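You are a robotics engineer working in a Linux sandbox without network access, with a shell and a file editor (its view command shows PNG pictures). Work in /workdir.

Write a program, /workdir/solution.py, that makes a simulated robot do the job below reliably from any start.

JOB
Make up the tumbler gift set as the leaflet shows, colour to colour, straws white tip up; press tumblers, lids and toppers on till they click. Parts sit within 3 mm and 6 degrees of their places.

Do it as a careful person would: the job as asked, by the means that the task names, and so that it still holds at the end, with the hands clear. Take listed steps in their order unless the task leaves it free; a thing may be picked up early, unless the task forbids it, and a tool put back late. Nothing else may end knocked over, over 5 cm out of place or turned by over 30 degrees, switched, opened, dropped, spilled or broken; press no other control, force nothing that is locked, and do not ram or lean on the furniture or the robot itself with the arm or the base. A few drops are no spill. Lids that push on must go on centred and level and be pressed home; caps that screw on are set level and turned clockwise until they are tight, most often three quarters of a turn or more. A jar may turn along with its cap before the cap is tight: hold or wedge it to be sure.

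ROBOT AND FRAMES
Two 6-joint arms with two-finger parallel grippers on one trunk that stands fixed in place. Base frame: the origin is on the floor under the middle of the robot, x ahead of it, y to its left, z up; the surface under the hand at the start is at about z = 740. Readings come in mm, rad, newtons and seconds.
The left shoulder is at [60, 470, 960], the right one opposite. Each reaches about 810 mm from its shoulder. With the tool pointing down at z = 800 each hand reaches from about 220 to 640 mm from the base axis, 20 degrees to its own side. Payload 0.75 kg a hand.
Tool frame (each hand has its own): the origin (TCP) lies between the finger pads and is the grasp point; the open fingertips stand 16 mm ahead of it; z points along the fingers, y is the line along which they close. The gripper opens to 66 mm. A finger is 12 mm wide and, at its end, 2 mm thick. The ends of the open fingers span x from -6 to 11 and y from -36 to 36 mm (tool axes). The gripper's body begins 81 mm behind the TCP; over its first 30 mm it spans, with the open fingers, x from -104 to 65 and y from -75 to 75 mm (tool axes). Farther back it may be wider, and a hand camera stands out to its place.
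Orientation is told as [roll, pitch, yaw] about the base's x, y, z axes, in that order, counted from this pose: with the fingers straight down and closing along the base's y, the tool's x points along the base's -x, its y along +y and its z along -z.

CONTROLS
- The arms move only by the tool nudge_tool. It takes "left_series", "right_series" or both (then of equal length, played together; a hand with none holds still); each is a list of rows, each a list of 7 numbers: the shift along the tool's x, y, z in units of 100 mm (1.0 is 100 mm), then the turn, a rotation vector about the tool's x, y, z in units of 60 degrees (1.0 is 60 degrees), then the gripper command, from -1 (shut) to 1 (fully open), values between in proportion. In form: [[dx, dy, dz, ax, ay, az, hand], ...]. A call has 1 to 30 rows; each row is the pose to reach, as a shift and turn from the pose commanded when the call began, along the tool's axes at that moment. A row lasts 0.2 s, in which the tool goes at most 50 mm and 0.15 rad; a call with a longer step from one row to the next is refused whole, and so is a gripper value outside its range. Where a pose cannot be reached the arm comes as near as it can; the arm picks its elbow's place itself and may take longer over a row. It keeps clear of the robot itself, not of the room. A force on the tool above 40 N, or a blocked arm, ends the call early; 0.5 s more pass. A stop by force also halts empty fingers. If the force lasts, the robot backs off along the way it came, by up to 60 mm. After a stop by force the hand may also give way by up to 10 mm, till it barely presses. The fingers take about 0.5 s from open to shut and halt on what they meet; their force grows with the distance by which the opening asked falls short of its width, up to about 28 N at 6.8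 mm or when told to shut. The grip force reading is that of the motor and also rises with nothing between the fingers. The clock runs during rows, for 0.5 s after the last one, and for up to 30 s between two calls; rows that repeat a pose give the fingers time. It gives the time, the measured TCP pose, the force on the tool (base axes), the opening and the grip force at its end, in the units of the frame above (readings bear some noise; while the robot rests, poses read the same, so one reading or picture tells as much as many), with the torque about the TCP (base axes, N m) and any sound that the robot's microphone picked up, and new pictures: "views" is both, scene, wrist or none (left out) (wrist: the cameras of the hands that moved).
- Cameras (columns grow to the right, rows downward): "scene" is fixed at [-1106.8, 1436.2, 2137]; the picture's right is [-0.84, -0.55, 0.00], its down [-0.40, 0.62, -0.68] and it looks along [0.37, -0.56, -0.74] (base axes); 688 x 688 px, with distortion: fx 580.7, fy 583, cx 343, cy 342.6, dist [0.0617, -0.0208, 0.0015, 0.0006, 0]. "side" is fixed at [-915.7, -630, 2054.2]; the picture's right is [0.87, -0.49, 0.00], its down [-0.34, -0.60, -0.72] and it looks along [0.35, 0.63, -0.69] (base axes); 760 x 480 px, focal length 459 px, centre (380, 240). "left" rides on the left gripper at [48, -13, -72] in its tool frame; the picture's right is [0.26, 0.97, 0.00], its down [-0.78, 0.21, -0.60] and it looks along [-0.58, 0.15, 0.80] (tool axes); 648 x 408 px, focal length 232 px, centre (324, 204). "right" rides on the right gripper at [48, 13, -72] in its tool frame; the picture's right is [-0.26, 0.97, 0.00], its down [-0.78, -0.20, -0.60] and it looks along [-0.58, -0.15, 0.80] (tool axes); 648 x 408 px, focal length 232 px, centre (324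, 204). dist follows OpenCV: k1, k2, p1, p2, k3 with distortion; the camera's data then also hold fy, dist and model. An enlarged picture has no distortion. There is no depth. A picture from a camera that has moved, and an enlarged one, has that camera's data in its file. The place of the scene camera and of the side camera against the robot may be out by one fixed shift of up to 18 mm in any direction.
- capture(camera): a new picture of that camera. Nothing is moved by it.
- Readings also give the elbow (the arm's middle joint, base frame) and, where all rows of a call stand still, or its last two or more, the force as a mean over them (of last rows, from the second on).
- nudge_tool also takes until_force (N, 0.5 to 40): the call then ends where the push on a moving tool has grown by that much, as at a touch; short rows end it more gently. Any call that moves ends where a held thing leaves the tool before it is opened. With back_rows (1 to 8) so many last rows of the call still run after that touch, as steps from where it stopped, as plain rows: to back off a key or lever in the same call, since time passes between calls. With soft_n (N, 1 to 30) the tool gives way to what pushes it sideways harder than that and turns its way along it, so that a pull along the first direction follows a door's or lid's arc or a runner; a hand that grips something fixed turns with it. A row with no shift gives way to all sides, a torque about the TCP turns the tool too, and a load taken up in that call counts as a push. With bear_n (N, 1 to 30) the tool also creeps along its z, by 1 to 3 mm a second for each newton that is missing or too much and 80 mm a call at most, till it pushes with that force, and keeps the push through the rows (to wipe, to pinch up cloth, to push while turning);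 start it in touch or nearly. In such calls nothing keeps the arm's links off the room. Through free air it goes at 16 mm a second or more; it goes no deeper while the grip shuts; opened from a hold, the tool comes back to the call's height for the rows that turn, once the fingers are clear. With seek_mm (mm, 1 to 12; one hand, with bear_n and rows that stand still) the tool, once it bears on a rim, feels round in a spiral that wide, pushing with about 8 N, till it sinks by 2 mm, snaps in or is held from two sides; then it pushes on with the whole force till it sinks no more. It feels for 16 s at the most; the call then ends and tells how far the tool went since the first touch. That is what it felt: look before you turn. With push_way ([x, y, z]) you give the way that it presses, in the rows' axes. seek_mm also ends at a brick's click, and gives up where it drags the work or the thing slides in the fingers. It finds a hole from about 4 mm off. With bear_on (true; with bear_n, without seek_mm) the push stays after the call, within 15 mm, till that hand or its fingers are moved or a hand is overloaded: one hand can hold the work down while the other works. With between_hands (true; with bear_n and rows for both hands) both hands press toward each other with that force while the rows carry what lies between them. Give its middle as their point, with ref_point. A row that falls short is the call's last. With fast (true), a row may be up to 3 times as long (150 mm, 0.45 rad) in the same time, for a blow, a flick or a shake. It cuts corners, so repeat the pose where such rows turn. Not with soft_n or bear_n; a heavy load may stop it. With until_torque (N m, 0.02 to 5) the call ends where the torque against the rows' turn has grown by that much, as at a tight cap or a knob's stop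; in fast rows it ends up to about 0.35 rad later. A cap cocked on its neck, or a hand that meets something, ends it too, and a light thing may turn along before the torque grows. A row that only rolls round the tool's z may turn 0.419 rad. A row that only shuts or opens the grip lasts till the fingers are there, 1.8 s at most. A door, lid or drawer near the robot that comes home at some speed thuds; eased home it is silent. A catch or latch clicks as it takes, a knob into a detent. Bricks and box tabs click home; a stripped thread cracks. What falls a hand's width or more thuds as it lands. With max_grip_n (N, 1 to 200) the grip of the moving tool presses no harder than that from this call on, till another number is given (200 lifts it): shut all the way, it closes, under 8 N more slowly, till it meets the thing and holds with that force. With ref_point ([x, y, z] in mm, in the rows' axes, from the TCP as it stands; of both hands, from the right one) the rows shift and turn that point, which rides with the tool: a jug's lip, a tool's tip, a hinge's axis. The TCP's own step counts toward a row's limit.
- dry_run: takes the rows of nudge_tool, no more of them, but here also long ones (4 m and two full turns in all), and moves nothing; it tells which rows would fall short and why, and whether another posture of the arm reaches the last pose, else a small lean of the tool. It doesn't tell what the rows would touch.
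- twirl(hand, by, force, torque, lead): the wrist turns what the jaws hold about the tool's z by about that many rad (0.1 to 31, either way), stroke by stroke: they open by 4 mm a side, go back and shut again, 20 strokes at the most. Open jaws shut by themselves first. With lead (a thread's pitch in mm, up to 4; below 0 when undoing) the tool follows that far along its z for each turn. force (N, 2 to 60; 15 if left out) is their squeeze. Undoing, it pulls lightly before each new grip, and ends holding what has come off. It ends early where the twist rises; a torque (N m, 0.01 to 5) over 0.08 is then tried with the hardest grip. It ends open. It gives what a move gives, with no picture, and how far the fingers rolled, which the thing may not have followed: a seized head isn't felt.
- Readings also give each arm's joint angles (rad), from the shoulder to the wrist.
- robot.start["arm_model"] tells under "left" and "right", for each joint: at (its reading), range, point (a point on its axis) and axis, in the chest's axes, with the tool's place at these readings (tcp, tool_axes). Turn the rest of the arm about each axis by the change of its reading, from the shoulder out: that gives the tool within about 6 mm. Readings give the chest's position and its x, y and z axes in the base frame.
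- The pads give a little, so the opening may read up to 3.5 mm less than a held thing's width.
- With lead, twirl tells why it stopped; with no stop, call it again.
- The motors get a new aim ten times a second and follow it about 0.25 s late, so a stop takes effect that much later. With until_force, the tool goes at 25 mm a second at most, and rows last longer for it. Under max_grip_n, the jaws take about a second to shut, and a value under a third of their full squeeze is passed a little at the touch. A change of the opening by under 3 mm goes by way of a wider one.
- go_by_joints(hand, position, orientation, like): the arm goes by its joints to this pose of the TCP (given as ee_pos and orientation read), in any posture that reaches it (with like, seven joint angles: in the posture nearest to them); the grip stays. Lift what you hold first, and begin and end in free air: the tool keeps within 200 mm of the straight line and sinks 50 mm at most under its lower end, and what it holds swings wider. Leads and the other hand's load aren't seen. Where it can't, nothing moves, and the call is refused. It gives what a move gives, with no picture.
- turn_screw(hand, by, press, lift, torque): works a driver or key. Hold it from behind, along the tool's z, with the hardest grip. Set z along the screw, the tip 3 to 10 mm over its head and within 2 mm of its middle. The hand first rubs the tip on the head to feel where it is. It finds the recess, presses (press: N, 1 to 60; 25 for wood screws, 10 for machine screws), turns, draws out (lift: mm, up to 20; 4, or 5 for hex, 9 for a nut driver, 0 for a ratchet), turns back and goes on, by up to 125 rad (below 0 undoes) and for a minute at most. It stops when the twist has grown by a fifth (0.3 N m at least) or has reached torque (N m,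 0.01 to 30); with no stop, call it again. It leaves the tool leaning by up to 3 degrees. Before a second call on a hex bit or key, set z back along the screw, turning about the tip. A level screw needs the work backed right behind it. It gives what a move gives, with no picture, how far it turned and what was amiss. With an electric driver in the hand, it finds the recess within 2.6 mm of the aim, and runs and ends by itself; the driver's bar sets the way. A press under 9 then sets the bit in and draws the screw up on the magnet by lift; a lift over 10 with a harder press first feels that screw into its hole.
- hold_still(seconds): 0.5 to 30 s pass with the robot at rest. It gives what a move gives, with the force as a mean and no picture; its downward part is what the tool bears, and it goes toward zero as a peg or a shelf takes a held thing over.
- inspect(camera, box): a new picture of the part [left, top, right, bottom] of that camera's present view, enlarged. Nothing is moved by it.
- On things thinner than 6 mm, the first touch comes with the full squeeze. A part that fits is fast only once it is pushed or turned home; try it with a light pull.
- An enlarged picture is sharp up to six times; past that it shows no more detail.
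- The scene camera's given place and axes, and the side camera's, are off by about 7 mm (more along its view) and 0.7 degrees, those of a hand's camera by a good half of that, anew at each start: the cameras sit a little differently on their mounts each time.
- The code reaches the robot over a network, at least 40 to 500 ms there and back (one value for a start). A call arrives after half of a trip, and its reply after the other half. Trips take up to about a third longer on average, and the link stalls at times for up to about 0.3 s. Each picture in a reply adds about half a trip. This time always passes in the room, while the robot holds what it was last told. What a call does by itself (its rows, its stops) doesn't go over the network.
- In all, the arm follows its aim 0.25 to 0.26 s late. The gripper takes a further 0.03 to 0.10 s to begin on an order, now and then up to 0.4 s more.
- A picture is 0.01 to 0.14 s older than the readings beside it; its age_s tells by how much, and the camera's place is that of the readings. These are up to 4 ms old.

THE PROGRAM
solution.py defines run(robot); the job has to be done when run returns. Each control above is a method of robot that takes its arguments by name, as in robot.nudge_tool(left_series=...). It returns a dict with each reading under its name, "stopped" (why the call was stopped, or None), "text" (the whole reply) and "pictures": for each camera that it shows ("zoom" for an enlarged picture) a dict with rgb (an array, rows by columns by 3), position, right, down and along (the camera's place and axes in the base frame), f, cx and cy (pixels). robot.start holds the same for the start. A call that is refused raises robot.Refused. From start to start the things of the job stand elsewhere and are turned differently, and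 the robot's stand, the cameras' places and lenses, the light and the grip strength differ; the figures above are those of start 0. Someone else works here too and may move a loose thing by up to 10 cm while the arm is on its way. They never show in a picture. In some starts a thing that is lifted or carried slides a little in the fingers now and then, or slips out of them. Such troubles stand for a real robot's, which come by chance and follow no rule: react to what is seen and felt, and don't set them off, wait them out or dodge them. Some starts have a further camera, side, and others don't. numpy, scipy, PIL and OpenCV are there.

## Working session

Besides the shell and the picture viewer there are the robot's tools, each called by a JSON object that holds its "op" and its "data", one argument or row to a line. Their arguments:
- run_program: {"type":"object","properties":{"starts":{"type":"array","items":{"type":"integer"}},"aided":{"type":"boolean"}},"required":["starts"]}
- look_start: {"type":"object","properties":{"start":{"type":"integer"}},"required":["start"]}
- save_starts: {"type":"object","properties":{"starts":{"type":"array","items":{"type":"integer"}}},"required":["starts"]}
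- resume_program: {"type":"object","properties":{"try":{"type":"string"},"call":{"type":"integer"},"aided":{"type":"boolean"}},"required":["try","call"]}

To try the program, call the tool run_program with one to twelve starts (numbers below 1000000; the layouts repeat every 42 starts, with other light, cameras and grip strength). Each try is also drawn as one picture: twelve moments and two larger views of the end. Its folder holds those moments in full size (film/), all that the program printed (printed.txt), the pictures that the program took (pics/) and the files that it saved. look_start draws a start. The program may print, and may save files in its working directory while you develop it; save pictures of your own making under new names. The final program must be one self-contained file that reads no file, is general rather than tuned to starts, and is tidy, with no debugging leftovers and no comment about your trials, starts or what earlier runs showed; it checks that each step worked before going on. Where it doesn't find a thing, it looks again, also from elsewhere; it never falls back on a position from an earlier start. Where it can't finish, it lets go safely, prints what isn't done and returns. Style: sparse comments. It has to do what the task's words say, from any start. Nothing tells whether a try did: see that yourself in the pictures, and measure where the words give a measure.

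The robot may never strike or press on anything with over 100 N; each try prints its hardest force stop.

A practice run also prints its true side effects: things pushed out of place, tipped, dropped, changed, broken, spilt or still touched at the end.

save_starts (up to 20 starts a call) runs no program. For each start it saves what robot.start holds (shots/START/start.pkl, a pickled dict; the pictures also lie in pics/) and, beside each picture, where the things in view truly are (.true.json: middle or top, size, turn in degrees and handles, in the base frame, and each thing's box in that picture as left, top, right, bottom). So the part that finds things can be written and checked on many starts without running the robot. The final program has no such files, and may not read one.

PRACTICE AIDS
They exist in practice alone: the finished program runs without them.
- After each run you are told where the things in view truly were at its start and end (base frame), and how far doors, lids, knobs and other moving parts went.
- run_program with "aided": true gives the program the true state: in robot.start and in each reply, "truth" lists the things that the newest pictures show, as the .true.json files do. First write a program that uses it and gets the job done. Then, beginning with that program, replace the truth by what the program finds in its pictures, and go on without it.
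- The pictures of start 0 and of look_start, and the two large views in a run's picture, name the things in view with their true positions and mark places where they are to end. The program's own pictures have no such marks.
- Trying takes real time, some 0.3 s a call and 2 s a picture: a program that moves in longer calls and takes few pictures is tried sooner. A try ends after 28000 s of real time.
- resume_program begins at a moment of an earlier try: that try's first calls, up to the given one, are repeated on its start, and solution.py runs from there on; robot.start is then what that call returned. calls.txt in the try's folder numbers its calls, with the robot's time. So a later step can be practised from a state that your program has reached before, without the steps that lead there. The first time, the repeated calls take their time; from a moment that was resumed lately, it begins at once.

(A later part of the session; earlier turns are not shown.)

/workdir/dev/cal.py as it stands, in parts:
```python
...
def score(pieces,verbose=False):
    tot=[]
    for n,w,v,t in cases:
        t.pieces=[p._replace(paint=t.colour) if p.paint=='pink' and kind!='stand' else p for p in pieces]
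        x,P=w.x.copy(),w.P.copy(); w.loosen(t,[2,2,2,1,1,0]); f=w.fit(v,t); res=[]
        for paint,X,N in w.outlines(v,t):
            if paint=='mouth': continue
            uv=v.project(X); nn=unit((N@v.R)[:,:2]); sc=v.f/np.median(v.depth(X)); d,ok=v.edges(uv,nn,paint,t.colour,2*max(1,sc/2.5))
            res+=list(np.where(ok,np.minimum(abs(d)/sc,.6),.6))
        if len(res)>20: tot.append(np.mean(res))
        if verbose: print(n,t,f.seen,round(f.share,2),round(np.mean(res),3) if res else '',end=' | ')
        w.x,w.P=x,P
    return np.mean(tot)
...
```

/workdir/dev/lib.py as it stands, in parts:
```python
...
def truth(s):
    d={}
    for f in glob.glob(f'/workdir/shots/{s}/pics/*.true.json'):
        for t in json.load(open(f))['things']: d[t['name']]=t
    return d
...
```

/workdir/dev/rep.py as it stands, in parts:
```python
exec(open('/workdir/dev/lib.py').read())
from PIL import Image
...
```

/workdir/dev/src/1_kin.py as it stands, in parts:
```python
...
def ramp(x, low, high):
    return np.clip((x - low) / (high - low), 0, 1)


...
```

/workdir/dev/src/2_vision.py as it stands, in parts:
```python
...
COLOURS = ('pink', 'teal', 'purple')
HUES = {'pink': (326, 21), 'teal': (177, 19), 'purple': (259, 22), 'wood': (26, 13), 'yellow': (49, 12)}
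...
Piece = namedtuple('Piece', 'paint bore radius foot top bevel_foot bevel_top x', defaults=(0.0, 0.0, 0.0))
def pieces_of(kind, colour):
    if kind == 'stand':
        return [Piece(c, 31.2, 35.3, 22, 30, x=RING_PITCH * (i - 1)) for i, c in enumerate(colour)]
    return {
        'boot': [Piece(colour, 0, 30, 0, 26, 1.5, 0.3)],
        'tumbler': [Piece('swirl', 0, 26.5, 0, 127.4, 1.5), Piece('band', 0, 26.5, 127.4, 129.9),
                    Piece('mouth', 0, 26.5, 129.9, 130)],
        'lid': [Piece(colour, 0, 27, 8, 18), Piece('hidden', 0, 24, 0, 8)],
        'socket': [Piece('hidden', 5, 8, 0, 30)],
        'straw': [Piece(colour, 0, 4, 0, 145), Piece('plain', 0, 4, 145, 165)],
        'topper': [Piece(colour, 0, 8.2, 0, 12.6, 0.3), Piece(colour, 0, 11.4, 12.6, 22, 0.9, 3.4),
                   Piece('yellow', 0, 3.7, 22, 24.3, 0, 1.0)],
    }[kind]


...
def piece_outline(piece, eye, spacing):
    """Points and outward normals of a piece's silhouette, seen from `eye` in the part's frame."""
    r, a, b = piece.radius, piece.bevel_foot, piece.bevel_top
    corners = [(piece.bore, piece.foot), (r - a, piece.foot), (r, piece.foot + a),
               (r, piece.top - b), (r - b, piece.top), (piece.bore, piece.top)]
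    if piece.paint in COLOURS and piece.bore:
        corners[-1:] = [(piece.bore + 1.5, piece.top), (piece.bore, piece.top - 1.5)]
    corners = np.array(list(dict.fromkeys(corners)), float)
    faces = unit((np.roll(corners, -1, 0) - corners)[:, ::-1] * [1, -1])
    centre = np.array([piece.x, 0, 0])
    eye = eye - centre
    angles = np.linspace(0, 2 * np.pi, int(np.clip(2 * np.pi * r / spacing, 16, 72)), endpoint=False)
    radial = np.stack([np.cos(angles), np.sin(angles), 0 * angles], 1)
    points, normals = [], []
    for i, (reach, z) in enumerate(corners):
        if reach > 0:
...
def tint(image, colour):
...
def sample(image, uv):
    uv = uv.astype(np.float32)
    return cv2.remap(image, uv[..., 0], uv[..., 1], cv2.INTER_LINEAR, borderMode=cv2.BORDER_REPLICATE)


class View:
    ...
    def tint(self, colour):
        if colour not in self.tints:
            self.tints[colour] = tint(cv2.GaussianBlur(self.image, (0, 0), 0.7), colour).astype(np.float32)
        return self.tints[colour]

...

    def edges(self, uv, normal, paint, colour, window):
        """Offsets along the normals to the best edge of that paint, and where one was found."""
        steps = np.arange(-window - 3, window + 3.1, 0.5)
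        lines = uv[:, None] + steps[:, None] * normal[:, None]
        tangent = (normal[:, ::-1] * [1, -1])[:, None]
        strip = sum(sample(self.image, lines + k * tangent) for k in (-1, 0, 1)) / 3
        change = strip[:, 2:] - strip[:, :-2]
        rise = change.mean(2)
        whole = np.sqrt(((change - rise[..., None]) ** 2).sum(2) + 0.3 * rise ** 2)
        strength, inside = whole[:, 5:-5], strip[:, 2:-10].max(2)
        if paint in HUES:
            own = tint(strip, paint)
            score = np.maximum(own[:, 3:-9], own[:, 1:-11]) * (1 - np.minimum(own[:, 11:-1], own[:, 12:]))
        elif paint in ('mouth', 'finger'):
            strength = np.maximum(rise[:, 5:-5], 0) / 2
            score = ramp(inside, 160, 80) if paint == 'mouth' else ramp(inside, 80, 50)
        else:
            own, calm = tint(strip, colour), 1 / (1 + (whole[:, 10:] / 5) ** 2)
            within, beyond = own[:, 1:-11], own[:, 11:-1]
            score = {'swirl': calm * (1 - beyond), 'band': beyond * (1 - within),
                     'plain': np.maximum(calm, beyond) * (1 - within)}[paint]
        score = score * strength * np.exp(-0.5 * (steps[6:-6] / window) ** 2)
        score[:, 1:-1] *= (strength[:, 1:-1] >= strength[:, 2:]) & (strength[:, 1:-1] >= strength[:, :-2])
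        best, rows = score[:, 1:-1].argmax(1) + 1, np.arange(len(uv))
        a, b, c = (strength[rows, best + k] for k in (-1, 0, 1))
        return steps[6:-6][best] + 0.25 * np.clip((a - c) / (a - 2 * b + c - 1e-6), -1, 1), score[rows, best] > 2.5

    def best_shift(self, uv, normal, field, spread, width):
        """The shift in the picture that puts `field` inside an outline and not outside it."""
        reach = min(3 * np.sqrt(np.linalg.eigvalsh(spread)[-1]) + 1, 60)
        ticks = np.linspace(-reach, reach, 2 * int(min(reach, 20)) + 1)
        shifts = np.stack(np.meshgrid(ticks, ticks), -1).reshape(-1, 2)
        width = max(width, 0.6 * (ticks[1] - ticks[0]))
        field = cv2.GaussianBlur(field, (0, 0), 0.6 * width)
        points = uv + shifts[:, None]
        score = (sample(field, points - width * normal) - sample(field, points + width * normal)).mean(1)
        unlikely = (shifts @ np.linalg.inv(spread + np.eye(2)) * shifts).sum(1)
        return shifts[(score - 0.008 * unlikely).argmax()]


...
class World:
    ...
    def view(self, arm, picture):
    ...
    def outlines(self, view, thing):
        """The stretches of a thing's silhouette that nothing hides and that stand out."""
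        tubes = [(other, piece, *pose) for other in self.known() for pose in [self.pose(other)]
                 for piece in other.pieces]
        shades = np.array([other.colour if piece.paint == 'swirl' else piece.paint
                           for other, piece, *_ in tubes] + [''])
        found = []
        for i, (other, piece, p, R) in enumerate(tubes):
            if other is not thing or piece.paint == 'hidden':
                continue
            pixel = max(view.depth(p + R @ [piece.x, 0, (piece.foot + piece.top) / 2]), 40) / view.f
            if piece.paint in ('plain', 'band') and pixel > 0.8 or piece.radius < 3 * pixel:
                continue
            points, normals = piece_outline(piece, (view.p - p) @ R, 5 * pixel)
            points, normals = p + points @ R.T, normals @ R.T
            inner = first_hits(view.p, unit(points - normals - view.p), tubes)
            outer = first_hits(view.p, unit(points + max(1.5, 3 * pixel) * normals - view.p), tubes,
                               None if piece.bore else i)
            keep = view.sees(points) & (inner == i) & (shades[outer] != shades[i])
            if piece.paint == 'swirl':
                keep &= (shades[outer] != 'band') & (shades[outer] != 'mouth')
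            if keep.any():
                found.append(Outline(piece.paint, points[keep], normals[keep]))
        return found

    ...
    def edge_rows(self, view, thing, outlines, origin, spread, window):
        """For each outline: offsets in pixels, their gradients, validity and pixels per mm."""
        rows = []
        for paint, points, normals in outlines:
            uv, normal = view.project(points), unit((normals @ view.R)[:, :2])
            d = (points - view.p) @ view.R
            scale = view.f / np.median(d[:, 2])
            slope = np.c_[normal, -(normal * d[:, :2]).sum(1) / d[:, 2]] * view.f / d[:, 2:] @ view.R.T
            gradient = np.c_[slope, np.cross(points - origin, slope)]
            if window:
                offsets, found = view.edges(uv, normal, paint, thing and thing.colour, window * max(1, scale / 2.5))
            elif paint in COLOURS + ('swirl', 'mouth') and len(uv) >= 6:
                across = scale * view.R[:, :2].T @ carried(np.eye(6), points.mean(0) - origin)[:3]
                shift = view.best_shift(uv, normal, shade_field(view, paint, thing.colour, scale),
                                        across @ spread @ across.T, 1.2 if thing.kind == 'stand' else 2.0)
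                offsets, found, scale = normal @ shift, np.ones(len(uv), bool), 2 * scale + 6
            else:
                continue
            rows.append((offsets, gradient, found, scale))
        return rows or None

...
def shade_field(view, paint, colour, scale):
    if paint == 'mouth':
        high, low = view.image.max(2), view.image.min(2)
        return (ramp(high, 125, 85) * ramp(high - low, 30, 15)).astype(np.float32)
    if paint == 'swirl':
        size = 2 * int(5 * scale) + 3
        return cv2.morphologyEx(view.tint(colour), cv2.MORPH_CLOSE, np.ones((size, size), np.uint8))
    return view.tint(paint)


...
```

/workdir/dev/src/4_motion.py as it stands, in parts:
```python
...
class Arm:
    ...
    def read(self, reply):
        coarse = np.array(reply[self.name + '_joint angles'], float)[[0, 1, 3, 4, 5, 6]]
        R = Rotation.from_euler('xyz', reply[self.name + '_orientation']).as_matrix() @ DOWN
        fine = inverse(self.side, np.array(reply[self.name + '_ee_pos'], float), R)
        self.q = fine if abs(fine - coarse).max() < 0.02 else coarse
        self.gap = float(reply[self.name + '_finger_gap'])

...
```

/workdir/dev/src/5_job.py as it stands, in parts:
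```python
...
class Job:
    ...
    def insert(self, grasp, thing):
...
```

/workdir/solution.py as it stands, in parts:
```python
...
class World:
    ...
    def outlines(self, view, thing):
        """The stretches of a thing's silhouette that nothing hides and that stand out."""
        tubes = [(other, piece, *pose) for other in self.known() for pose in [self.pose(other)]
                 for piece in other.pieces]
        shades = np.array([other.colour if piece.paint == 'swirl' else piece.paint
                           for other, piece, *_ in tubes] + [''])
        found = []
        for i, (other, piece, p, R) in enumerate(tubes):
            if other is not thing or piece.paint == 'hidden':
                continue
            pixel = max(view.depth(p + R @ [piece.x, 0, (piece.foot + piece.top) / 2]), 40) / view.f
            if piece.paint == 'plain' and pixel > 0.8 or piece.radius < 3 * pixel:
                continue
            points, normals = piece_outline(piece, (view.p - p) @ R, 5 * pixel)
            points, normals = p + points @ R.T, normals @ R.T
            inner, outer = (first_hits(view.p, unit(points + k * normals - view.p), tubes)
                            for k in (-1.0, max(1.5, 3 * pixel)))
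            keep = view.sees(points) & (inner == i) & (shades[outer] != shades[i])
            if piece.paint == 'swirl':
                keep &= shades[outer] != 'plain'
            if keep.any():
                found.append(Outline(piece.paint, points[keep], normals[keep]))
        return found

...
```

View /workdir/pics/m.png

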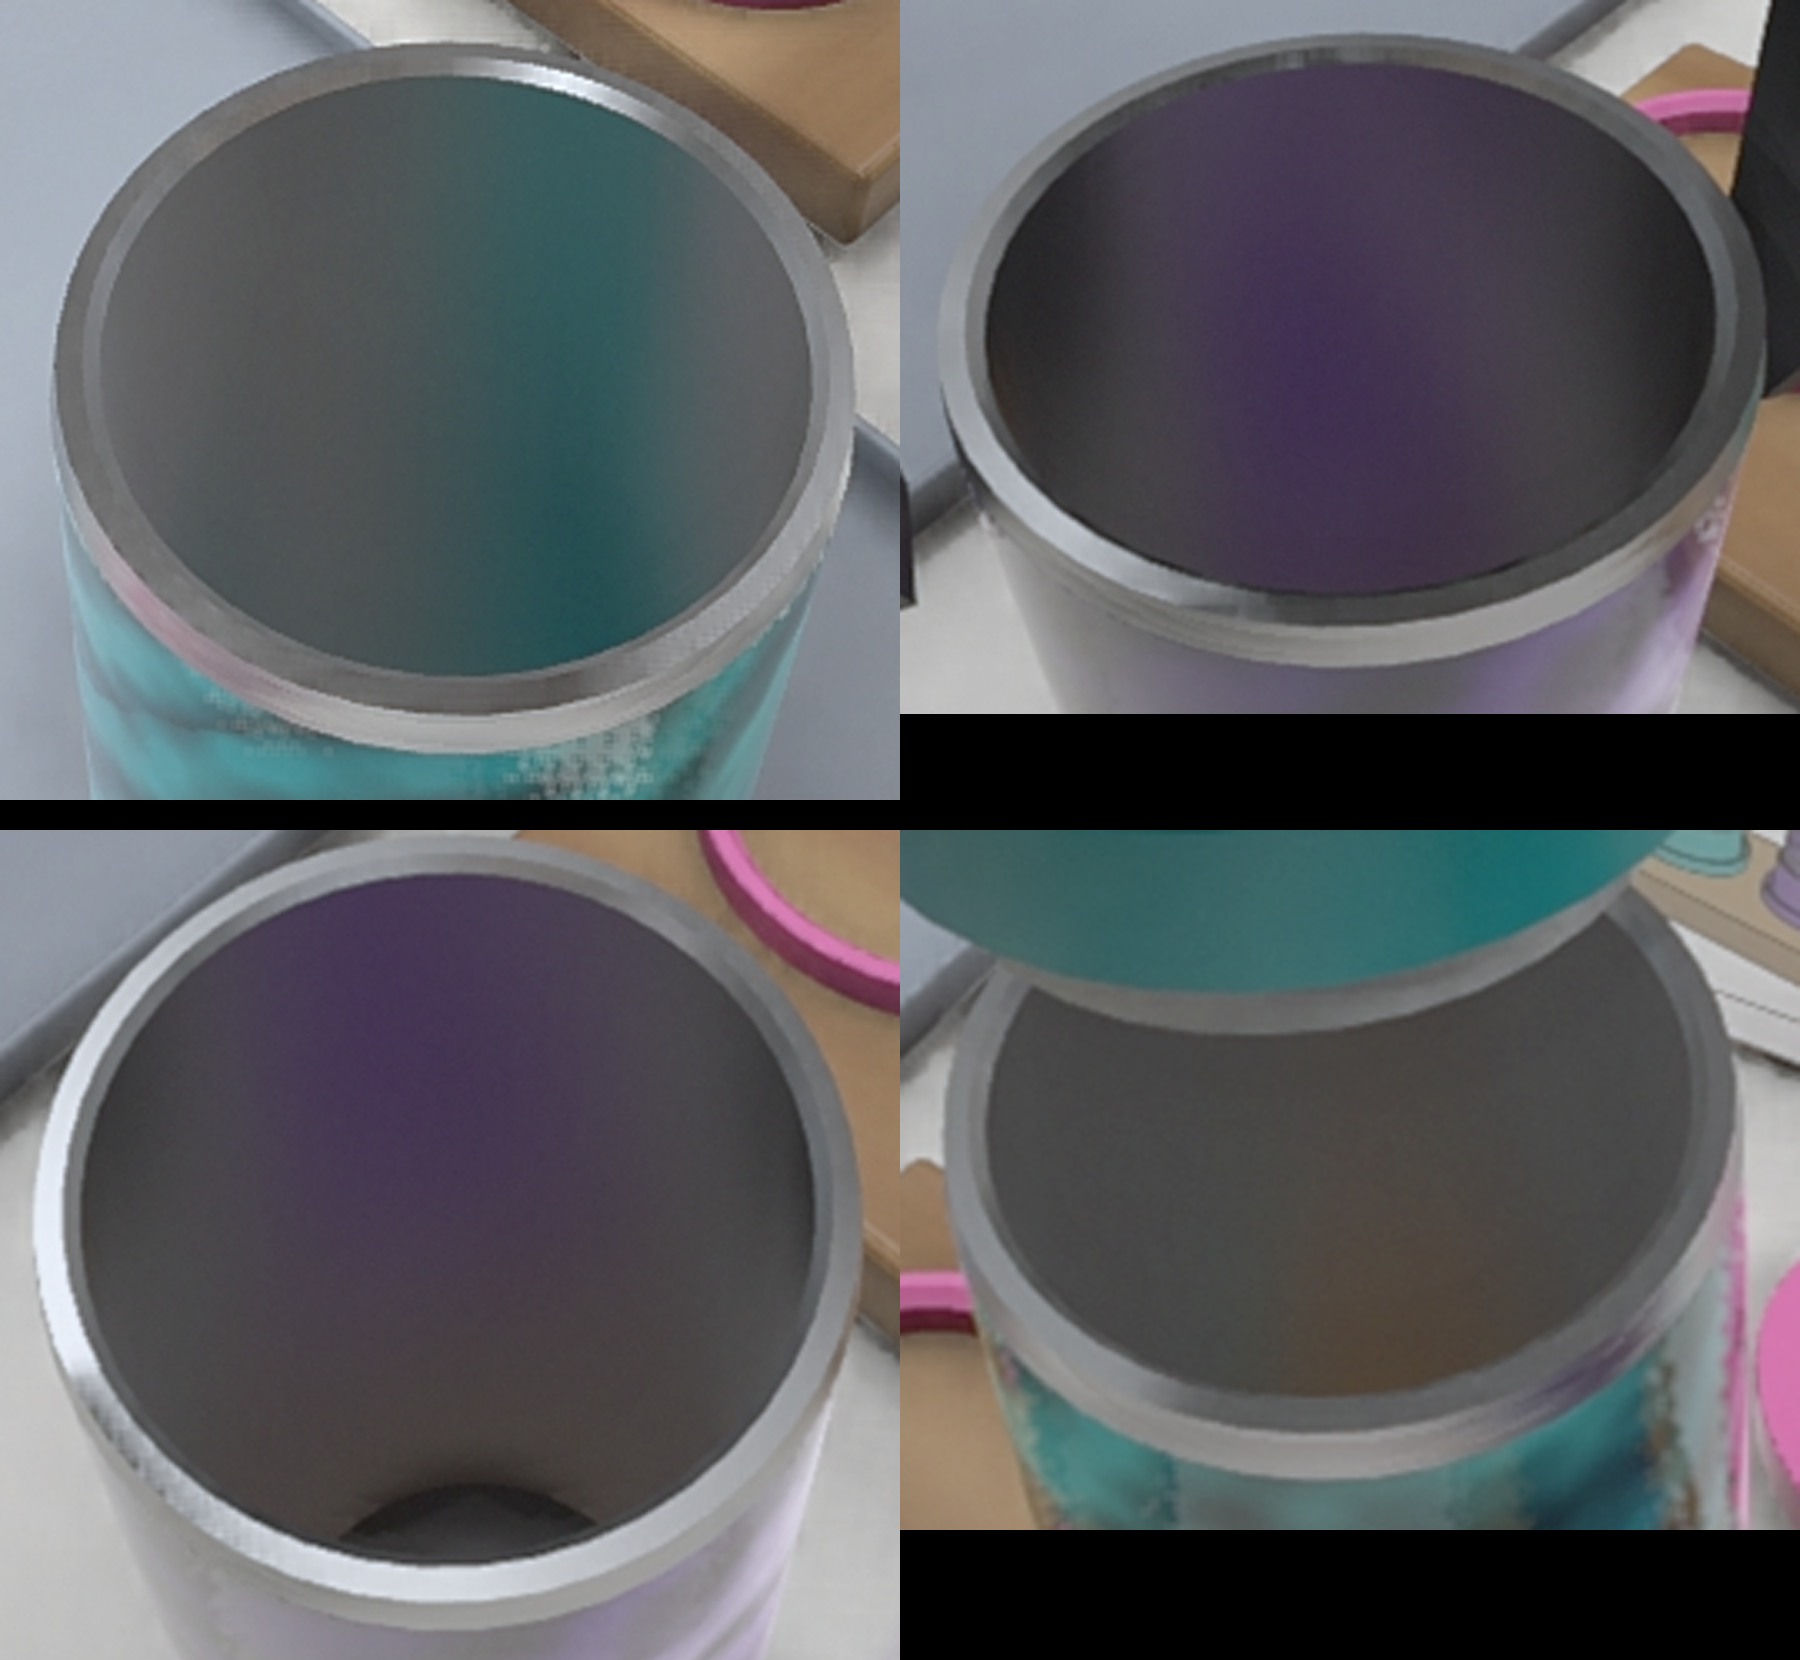

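```bash
cd /workdir; python3 - <<'E'
p='dev/src/2_vision.py'; s=open(p).read()
s=s.replace("""Piece('swirl', 0, 26.5, 0, 127.4, 1.5), Piece('band', 0, 26.5, 127.4, 129.9),
                    Piece('mouth', 0, 26.5, 129.9, 130)]""","""Piece('swirl', 0, 26.5, 0, 126, 1.5), Piece('plain', 24.6, 26.5, 126, 130),
                    Piece('mouth', 0, 23.6, 128.9, 129)]""")
a=s.index("    def edges("); b=s.index("    def best_shift(")
s=s[:a]+'''    def edges(self, uv, normal, paint, colour, window, scale):
        """Offsets along the normals to the best edge of that paint, and where one was found."""
        margin = int(max(7, 6.5 * scale))
        steps = np.arange(-round(2 * window) - margin, round(2 * window) + margin + 1) / 2
        lines = uv[:, None] + steps[:, None] * normal[:, None]
        tangent = (normal[:, ::-1] * [1, -1])[:, None]
        strip = sum(sample(self.image, lines + k * tangent) for k in (-1, 0, 1)) / 3
        change = 2 * np.gradient(strip, axis=1)
        rise = change.mean(2)
        whole = np.sqrt(((change - rise[..., None]) ** 2).sum(2) + 0.3 * rise ** 2)
        own = tint(strip, paint if paint in HUES else colour or 'wood')

        def at(values, *shifts):
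            return np.max([values[:, margin + k:len(steps) - margin + k] for k in shifts], 0)

        def calm(way):
            return 1 / (1 + (at(whole, *way * np.arange(5, margin)) / 3.5) ** 2)

        strength = np.maximum(at(rise, 0), 0) / 2 if paint == 'finger' else at(whole, 0)
        if paint in HUES:
            score = at(own, -3, -5) * at(1 - own, 5, 6)
        elif paint == 'finger':
            score = ramp(at(strip.max(2), -4), 80, 50)
        elif paint == 'mouth':
            score = 2 * calm(-1) * ramp(at(strip.max(2), -5), 160, 100)
        elif paint == 'swirl':
            score = 1.5 * calm(1) * (1 - at(own, 5))
        else:
            score = np.maximum(1.5 * calm(1), at(own, 5)) * (1 - at(own, -5))
        steps = steps[margin:-margin]
        score = score * strength * np.exp(-0.5 * (steps / window) ** 2)
        score[:, 1:-1] *= (strength[:, 1:-1] >= strength[:, 2:]) & (strength[:, 1:-1] >= strength[:, :-2])
        best, rows = score[:, 1:-1].argmax(1) + 1, np.arange(len(uv))
        a, b, c = (strength[rows, best + k] for k in (-1, 0, 1))
        return steps[best] + 0.25 * np.clip((a - c) / (a - 2 * b + c - 1e-6), -1, 1), score[rows, best] > 2.5

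'''+s[b:]
s=s.replace("score = (sample(field, points - width * normal) - sample(field, points + width * normal)).mean(1)","score = np.clip(sample(field, points - width * normal) - sample(field, points + width * normal), -1, 1).mean(1)")
s=s.replace("""        high, low = view.image.max(2), view.image.min(2)
        return (ramp(high, 125, 85) * ramp(high - low, 30, 15)).astype(np.float32)""","""        return -5 * np.log(view.image.mean(2) + 15)""")
s=s.replace("thing and thing.colour, window * max(1, scale / 2.5))","thing and thing.colour,\n                                            window * max(1, scale / 2.5), scale)")
s=s.replace("if piece.paint in ('plain', 'band') and pixel > 0.8","if piece.paint == 'plain' and pixel > 0.8")
s=s.replace("keep &= (shades[outer] != 'band') & (shades[outer] != 'mouth')","keep &= (shades[outer] != 'plain') & (shades[outer] != 'mouth')")
s=s.replace("""    corners = [(piece.bore, piece.foot), (r - a, piece.foot), (r, piece.foot + a),
               (r, piece.top - b), (r - b, piece.top), (piece.bore, piece.top)]
    if piece.paint in COLOURS and piece.bore:
        corners[-1:] = [(piece.bore + 1.5, piece.top), (piece.bore, piece.top - 1.5)]
""","""    bore = piece.bore * (piece.paint in COLOURS)
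    corners = [(bore, piece.foot), (r - a, piece.foot), (r, piece.foot + a), (r, piece.top - b), (r - b, piece.top)]
    corners += [(bore + 1.5, piece.top), (bore, piece.top - 1.5)] if bore else [(0, piece.top)]
""")
open(p,'w').write(s)
for p in('dev/lib.py','dev/cal.py'):
    s=open(p).read().replace("2*max(1,sc/2.5))","2*max(1,sc/2.5),sc)"); open(p,'w').write(s)
E
K=1.0 C=3 python3 dev/rep.py 007 76 79 84 100 103 110 112 133 135 161 163 86 | sed 's/np.float64//g'
```

```text
76 [('teal tumbler', Fit(seen=208, share=(0.9038461538461539), surprise=(2.0464854211109724)))]
79 [('teal tumbler', Fit(seen=193, share=(0.8290155440414507), surprise=(5.398352429353259)))]
84 [('teal tumbler', Fit(seen=158, share=(0.8544303797468354), surprise=(0.7541152966853863))), ('teal boot', Fit(seen=0, share=0.0, surprise=0.0))]
100 [('purple tumbler', Fit(seen=217, share=(0.7235023041474654), surprise=(2.5703362721067773)))]
103 [('purple tumbler', Fit(seen=199, share=(0.7839195979899497), surprise=(4.107316741980612)))]
110 [('purple tumbler', Fit(seen=149, share=(0.7718120805369127), surprise=(12.474447605199796))), ('purple boot', Fit(seen=0, share=0.0, surprise=0.0))]
112 [('purple tumbler', Fit(seen=142, share=(0.6056338028169014), surprise=(0.22869693552489123))), ('purple boot', Fit(seen=0, share=0.0, surprise=0.0))]
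133 [('teal lid', Fit(seen=62, share=(0.9193548387096774), surprise=(0.20538432811367588))), ('teal tumbler', Fit(seen=114, share=(0.7105263157894737), surprise=(3.765453604103494)))]
135 [('teal lid', Fit(seen=61, share=(0.9344262295081968), surprise=(1.2380613428176082))), ('teal tumbler', Fit(seen=104, share=(0.6346153846153846), surprise=(3.859935404824206)))]
161 [('purple lid', Fit(seen=67, share=(0.9402985074626866), surprise=(0.15403489399601675))), ('purple tumbler', Fit(seen=93, share=(0.3548387096774194), surprise=(4.271170233238744)))]
163 [('purple lid', Fit(seen=65, share=(0.9538461538461539), surprise=(0.32500892210095783))), ('purple tumbler', Fit(seen=75, share=(0.64), surprise=(2.7429749307778835)))]
86 [('teal tumbler', Fit(seen=152, share=(0.7960526315789473), surprise=(7.467167392083002))), ('teal boot', Fit(seen=2, share=0.0, surprise=0.0))]
```

View /workdir/pics/m.png

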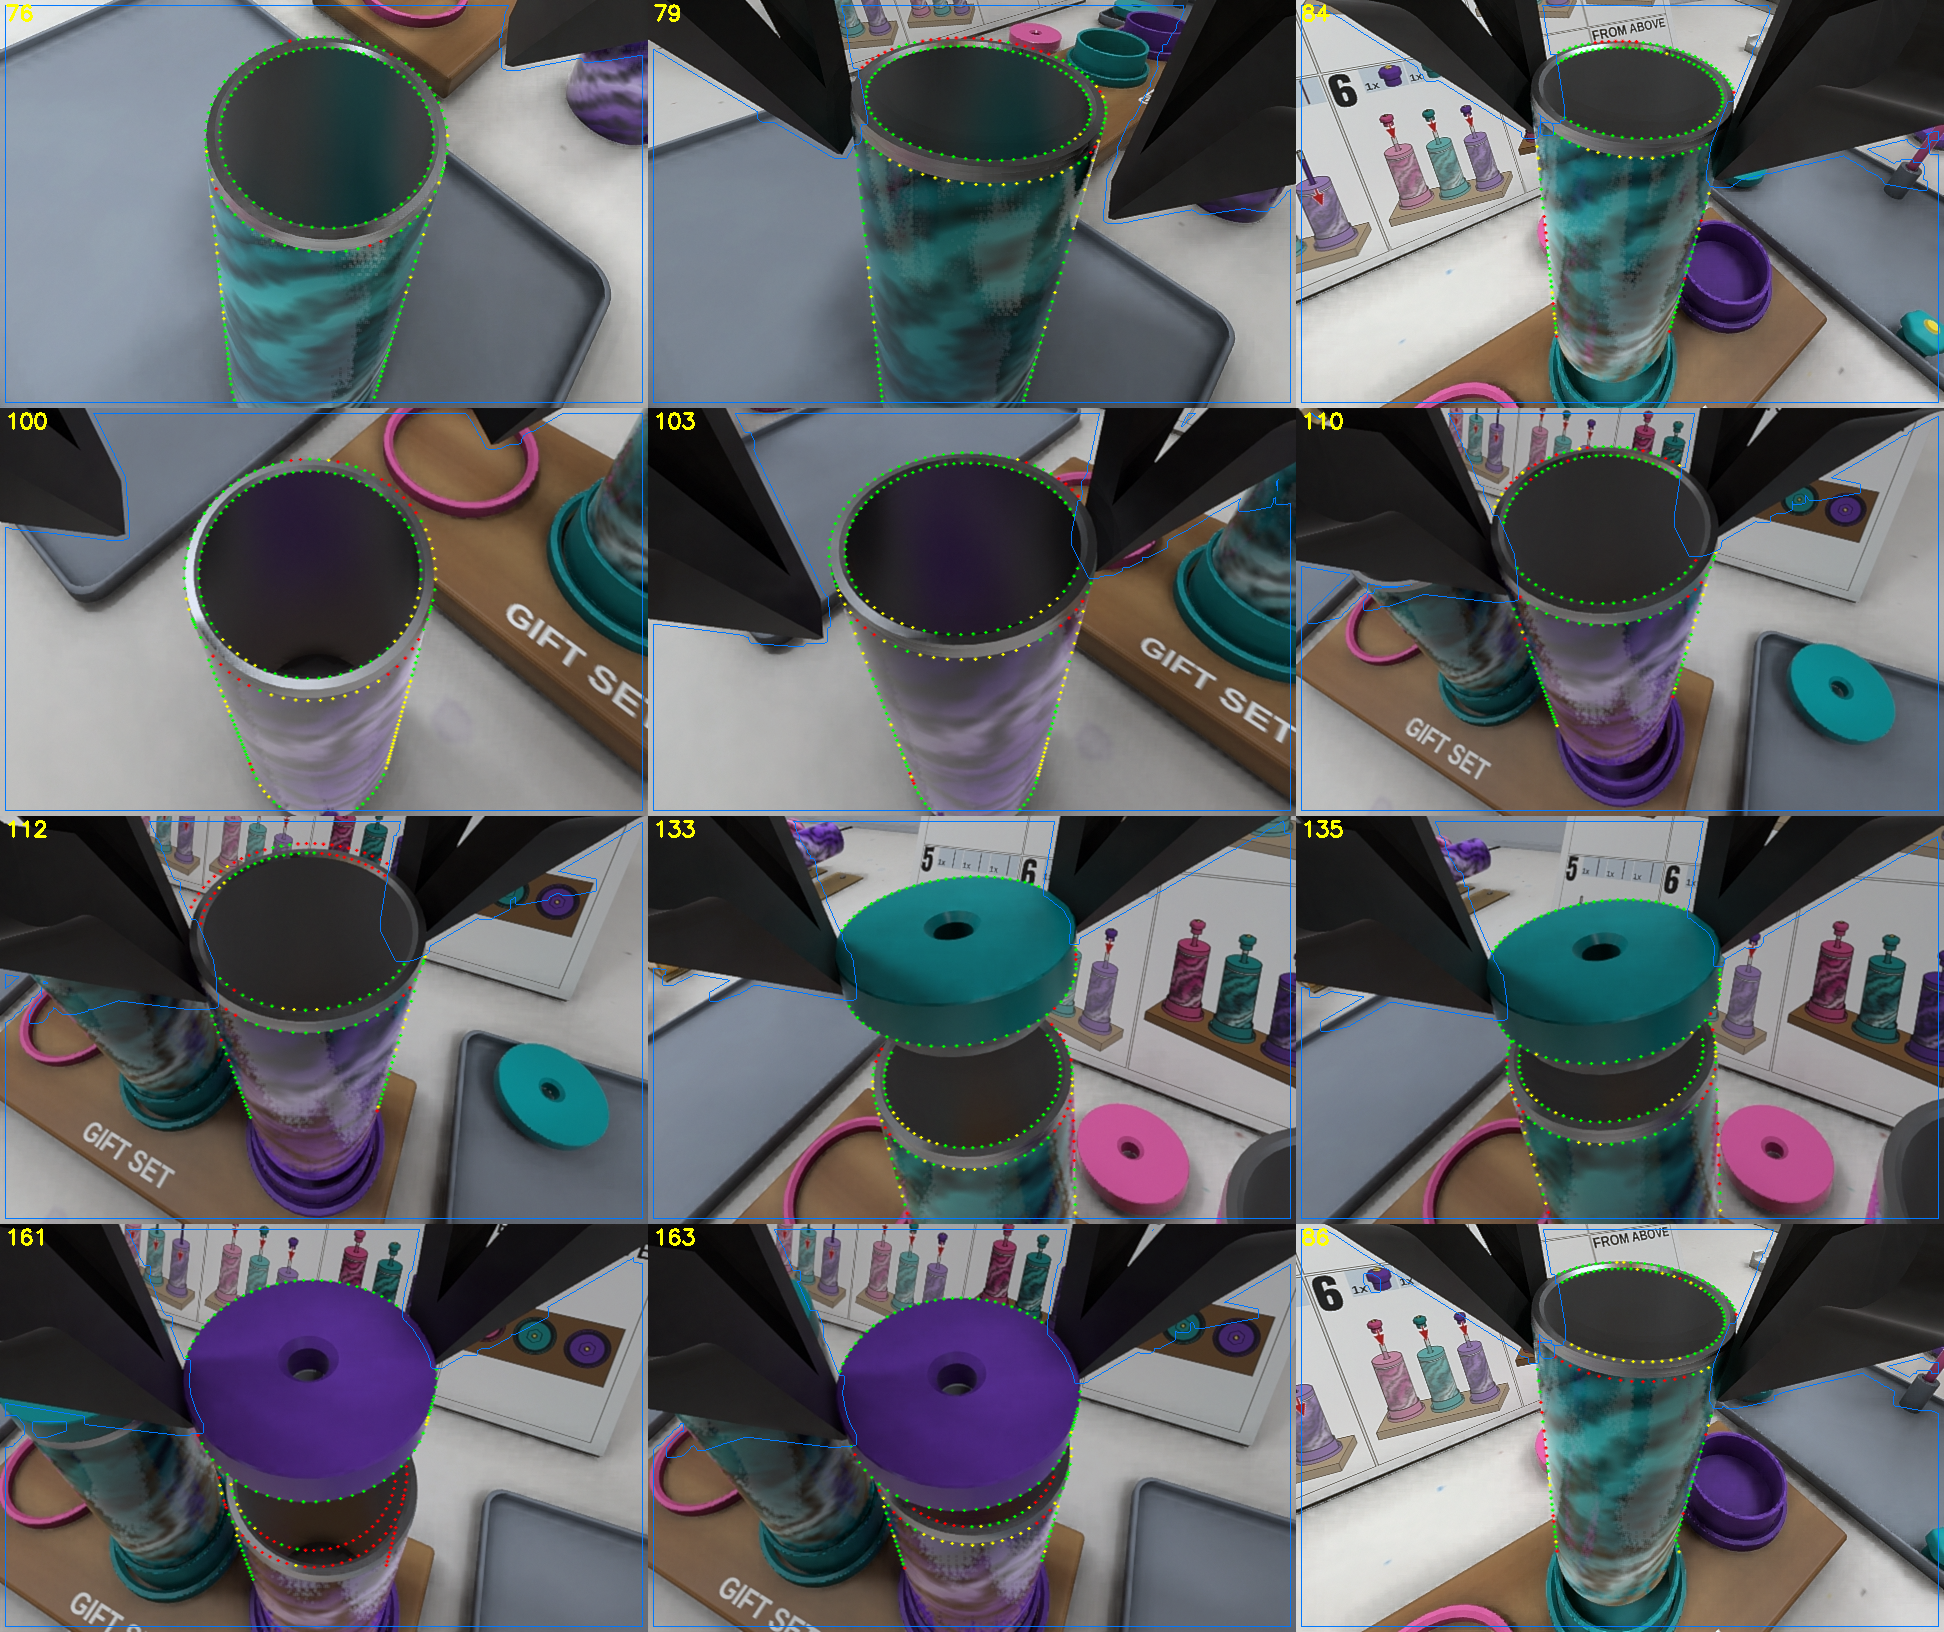

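```bash
cd /workdir; python3 - <<'E'
import sys; sys.path.insert(0,'dev')
from lib import *
for n,t in truth(4).items():
    if 'pink' in n or 'stand' in n: print({k:v for k,v in t.items() if k!='box'})
p='dev/src/2_vision.py'; s=open(p).read()
s=s.replace("""        rows = []
        for paint, points, normals in outlines:
            uv, normal""","""        rows = []
        if not window and any(o.paint == 'mouth' and len(o.points) > 25 for o in outlines):
            outlines = [o for o in outlines if o.paint == 'mouth']
        for paint, points, normals in outlines:
            uv, normal""")
open(p,'w').write(s)
s=open('dev/cal.py').read().replace("            if paint=='mouth': continue\n","").replace("[2,2,2,1,1,0]","[2,2,2,1.5,1.5,0],100*(kind=='tumbler')"); open('dev/cal.py','w').write(s)
E
cd dev; (python3 cal.py 007 lid "[[(0,'foot'),(1,'top')],[(0,'bevel_top')],[(0,'bevel_foot')]]" > /tmp/a.txt;python3 cal.py 007 boot "[[(0,'bevel_top')],[(0,'bevel_foot')],[(0,'top')]]" >> /tmp/a.txt ) &  python3 cal.py 007 tumbler "[[(0,'top'),(1,'foot')],[(0,'radius')],[(2,'radius')],[(2,'foot'),(2,'top')]]"; wait; echo; cat /tmp/a.txt
```

```text
{'name': 'gift stand', 'centre': [475.0, 0.0, 755.0], 'size': [260.0, 110.0, 30.0], 'yaw': -90.0, 'tilt': 0, 'foot_top_z': [740.0, 770.0]}
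{'name': 'pink boot', 'centre': [455.0, 411.0, 753.0], 'size': [60.0, 60.0, 26.0], 'yaw': -6.0, 'tilt': 0, 'foot_top_z': [740.0, 766.0]}
{'name': 'pink straw', 'centre': [447.0, -319.0, 826.0], 'size': [8.0, 8.0, 165.0], 'yaw': -86.0, 'tilt': 0, 'foot_top_z': [744.0, 909.0]}
{'name': 'pink skinny tumbler', 'centre': [372.0, 394.0, 805.0], 'size': [54.0, 53.0, 130.0], 'yaw': -84.0, 'tilt': 0, 'foot_top_z': [740.0, 870.0]}
{'name': 'pink straw lid', 'centre': [577.0, -22.0, 749.0], 'size': [54.0, 54.0, 18.0], 'yaw': 3.0, 'tilt': 0, 'foot_top_z': [740.0, 758.0]}
{'name': 'pink straw topper', 'centre': [321.0, -96.0, 752.0], 'size': [24.0, 24.0, 25.0], 'yaw': -50.0, 'tilt': 0, 'foot_top_z': [740.0, 765.0]}
76 teal tumbler 208 0.9 0.153 | 79 teal tumbler 192 0.83 0.201 | 84 teal tumbler 158 0.85 0.201 | 86 teal tumbler 155 0.87 0.188 | 100 purple tumbler 218 0.75 0.238 | 103 purple tumbler 200 0.76 0.239 | 110 purple tumbler 149 0.77 0.199 | 112 purple tumbler 144 0.79 0.204 | 133 teal tumbler 115 0.67 0.265 | 135 teal tumbler 103 0.72 0.262 | 161 purple tumbler 95 0.69 0.217 | 163 purple tumbler 82 0.51 0.341 | 0.22547917105515813
[Piece(paint='swirl', bore=0, radius=26.8, foot=0, top=126.6, bevel_foot=1.5, bevel_top=0.0, x=0.0), Piece(paint='plain', bore=24.6, radius=26.5, foot=126.6, top=130, bevel_foot=0.0, bevel_top=0.0, x=0.0), Piece(paint='mouth', bore=0, radius=23.6, foot=128.9, top=129, bevel_foot=0.0, bevel_top=0.0, x=0.0)] 0.19290738631667004
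76 teal tumbler 210 0.92 0.121 | 79 teal tumbler 194 0.83 0.156 | 84 teal tumbler 158 0.87 0.14 | 86 teal tumbler 155 0.9 0.122 | 100 purple tumbler 220 0.83 0.202 | 103 purple tumbler 200 0.8 0.169 | 110 purple tumbler 149 0.79 0.196 | 112 purple tumbler 146 0.77 0.197 | 133 teal tumbler 115 0.68 0.234 | 135 teal tumbler 103 0.76 0.191 | 161 purple tumbler 97 0.84 0.221 | 163 purple tumbler 81 0.51 0.366 | 
125 teal lid 88 1.0 0.067 | 128 teal lid 80 0.89 0.121 | 133 teal lid 62 0.92 0.088 | 135 teal lid 61 0.93 0.081 | 152 purple lid 88 0.89 0.105 | 155 purple lid 88 0.88 0.117 | 161 purple lid 67 0.94 0.058 | 163 purple lid 65 0.94 0.063 | 184 teal lid 7 1.0 0.534 | 186 teal lid 8 1.0 0.047 | 204 purple lid 48 1.0 0.036 | 206 purple lid 59 1.0 0.044 | 0.07807029335944878
[Piece(paint='pink', bore=0, radius=27, foot=8.6, top=18, bevel_foot=0.0, bevel_top=0.0, x=0.0), Piece(paint='hidden', bore=0, radius=24, foot=0, top=8.6, bevel_foot=0.0, bevel_top=0.0, x=0.0)] 0.07082701163026582
125 teal lid 86 1.0 0.058 | 128 teal lid 78 0.88 0.104 | 133 teal lid 62 0.95 0.067 | 135 teal lid 61 0.93 0.068 | 152 purple lid 86 0.86 0.103 | 155 purple lid 86 0.85 0.114 | 161 purple lid 65 0.97 0.062 | 163 purple lid 64 0.95 0.055 | 184 teal lid 7 1.0 0.534 | 186 teal lid 8 1.0 0.047 | 204 purple lid 47 1.0 0.034 | 206 purple lid 58 1.0 0.043 | 31 teal boot 110 1.0 0.068 | 34 teal boot 97 0.99 0.075 | 39 teal boot 72 0.97 0.072 | 41 teal boot 69 0.99 0.068 | 52 purple boot 110 1.0 0.064 | 55 purple boot 97 0.93 0.108 | 60 purple boot 79 0.99 0.051 | 62 purple boot 71 0.99 0.067 | 84 teal boot 0 0.0  | 86 teal boot 2 0.0 0.431 | 110 purple boot 0 0.0  | 112 purple boot 0 0.0  | 0.07168104072937365
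[Piece(paint='pink', bore=0, radius=30, foot=0, top=26, bevel_foot=1.5, bevel_top=0.8999999999999999, x=0.0)] 0.04885539393843559
31 teal boot 110 1.0 0.047 | 34 teal boot 96 0.99 0.045 | 39 teal boot 70 0.96 0.054 | 41 teal boot 68 0.96 0.058 | 52 purple boot 108 1.0 0.034 | 55 purple boot 96 0.94 0.077 | 60 purple boot 77 1.0 0.034 | 62 purple boot 71 0.99 0.042 | 84 teal boot 0 0.0  | 86 teal boot 2 0.0 0.521 | 110 purple boot 0 0.0  | 112 purple boot 0 0.0  | 
```

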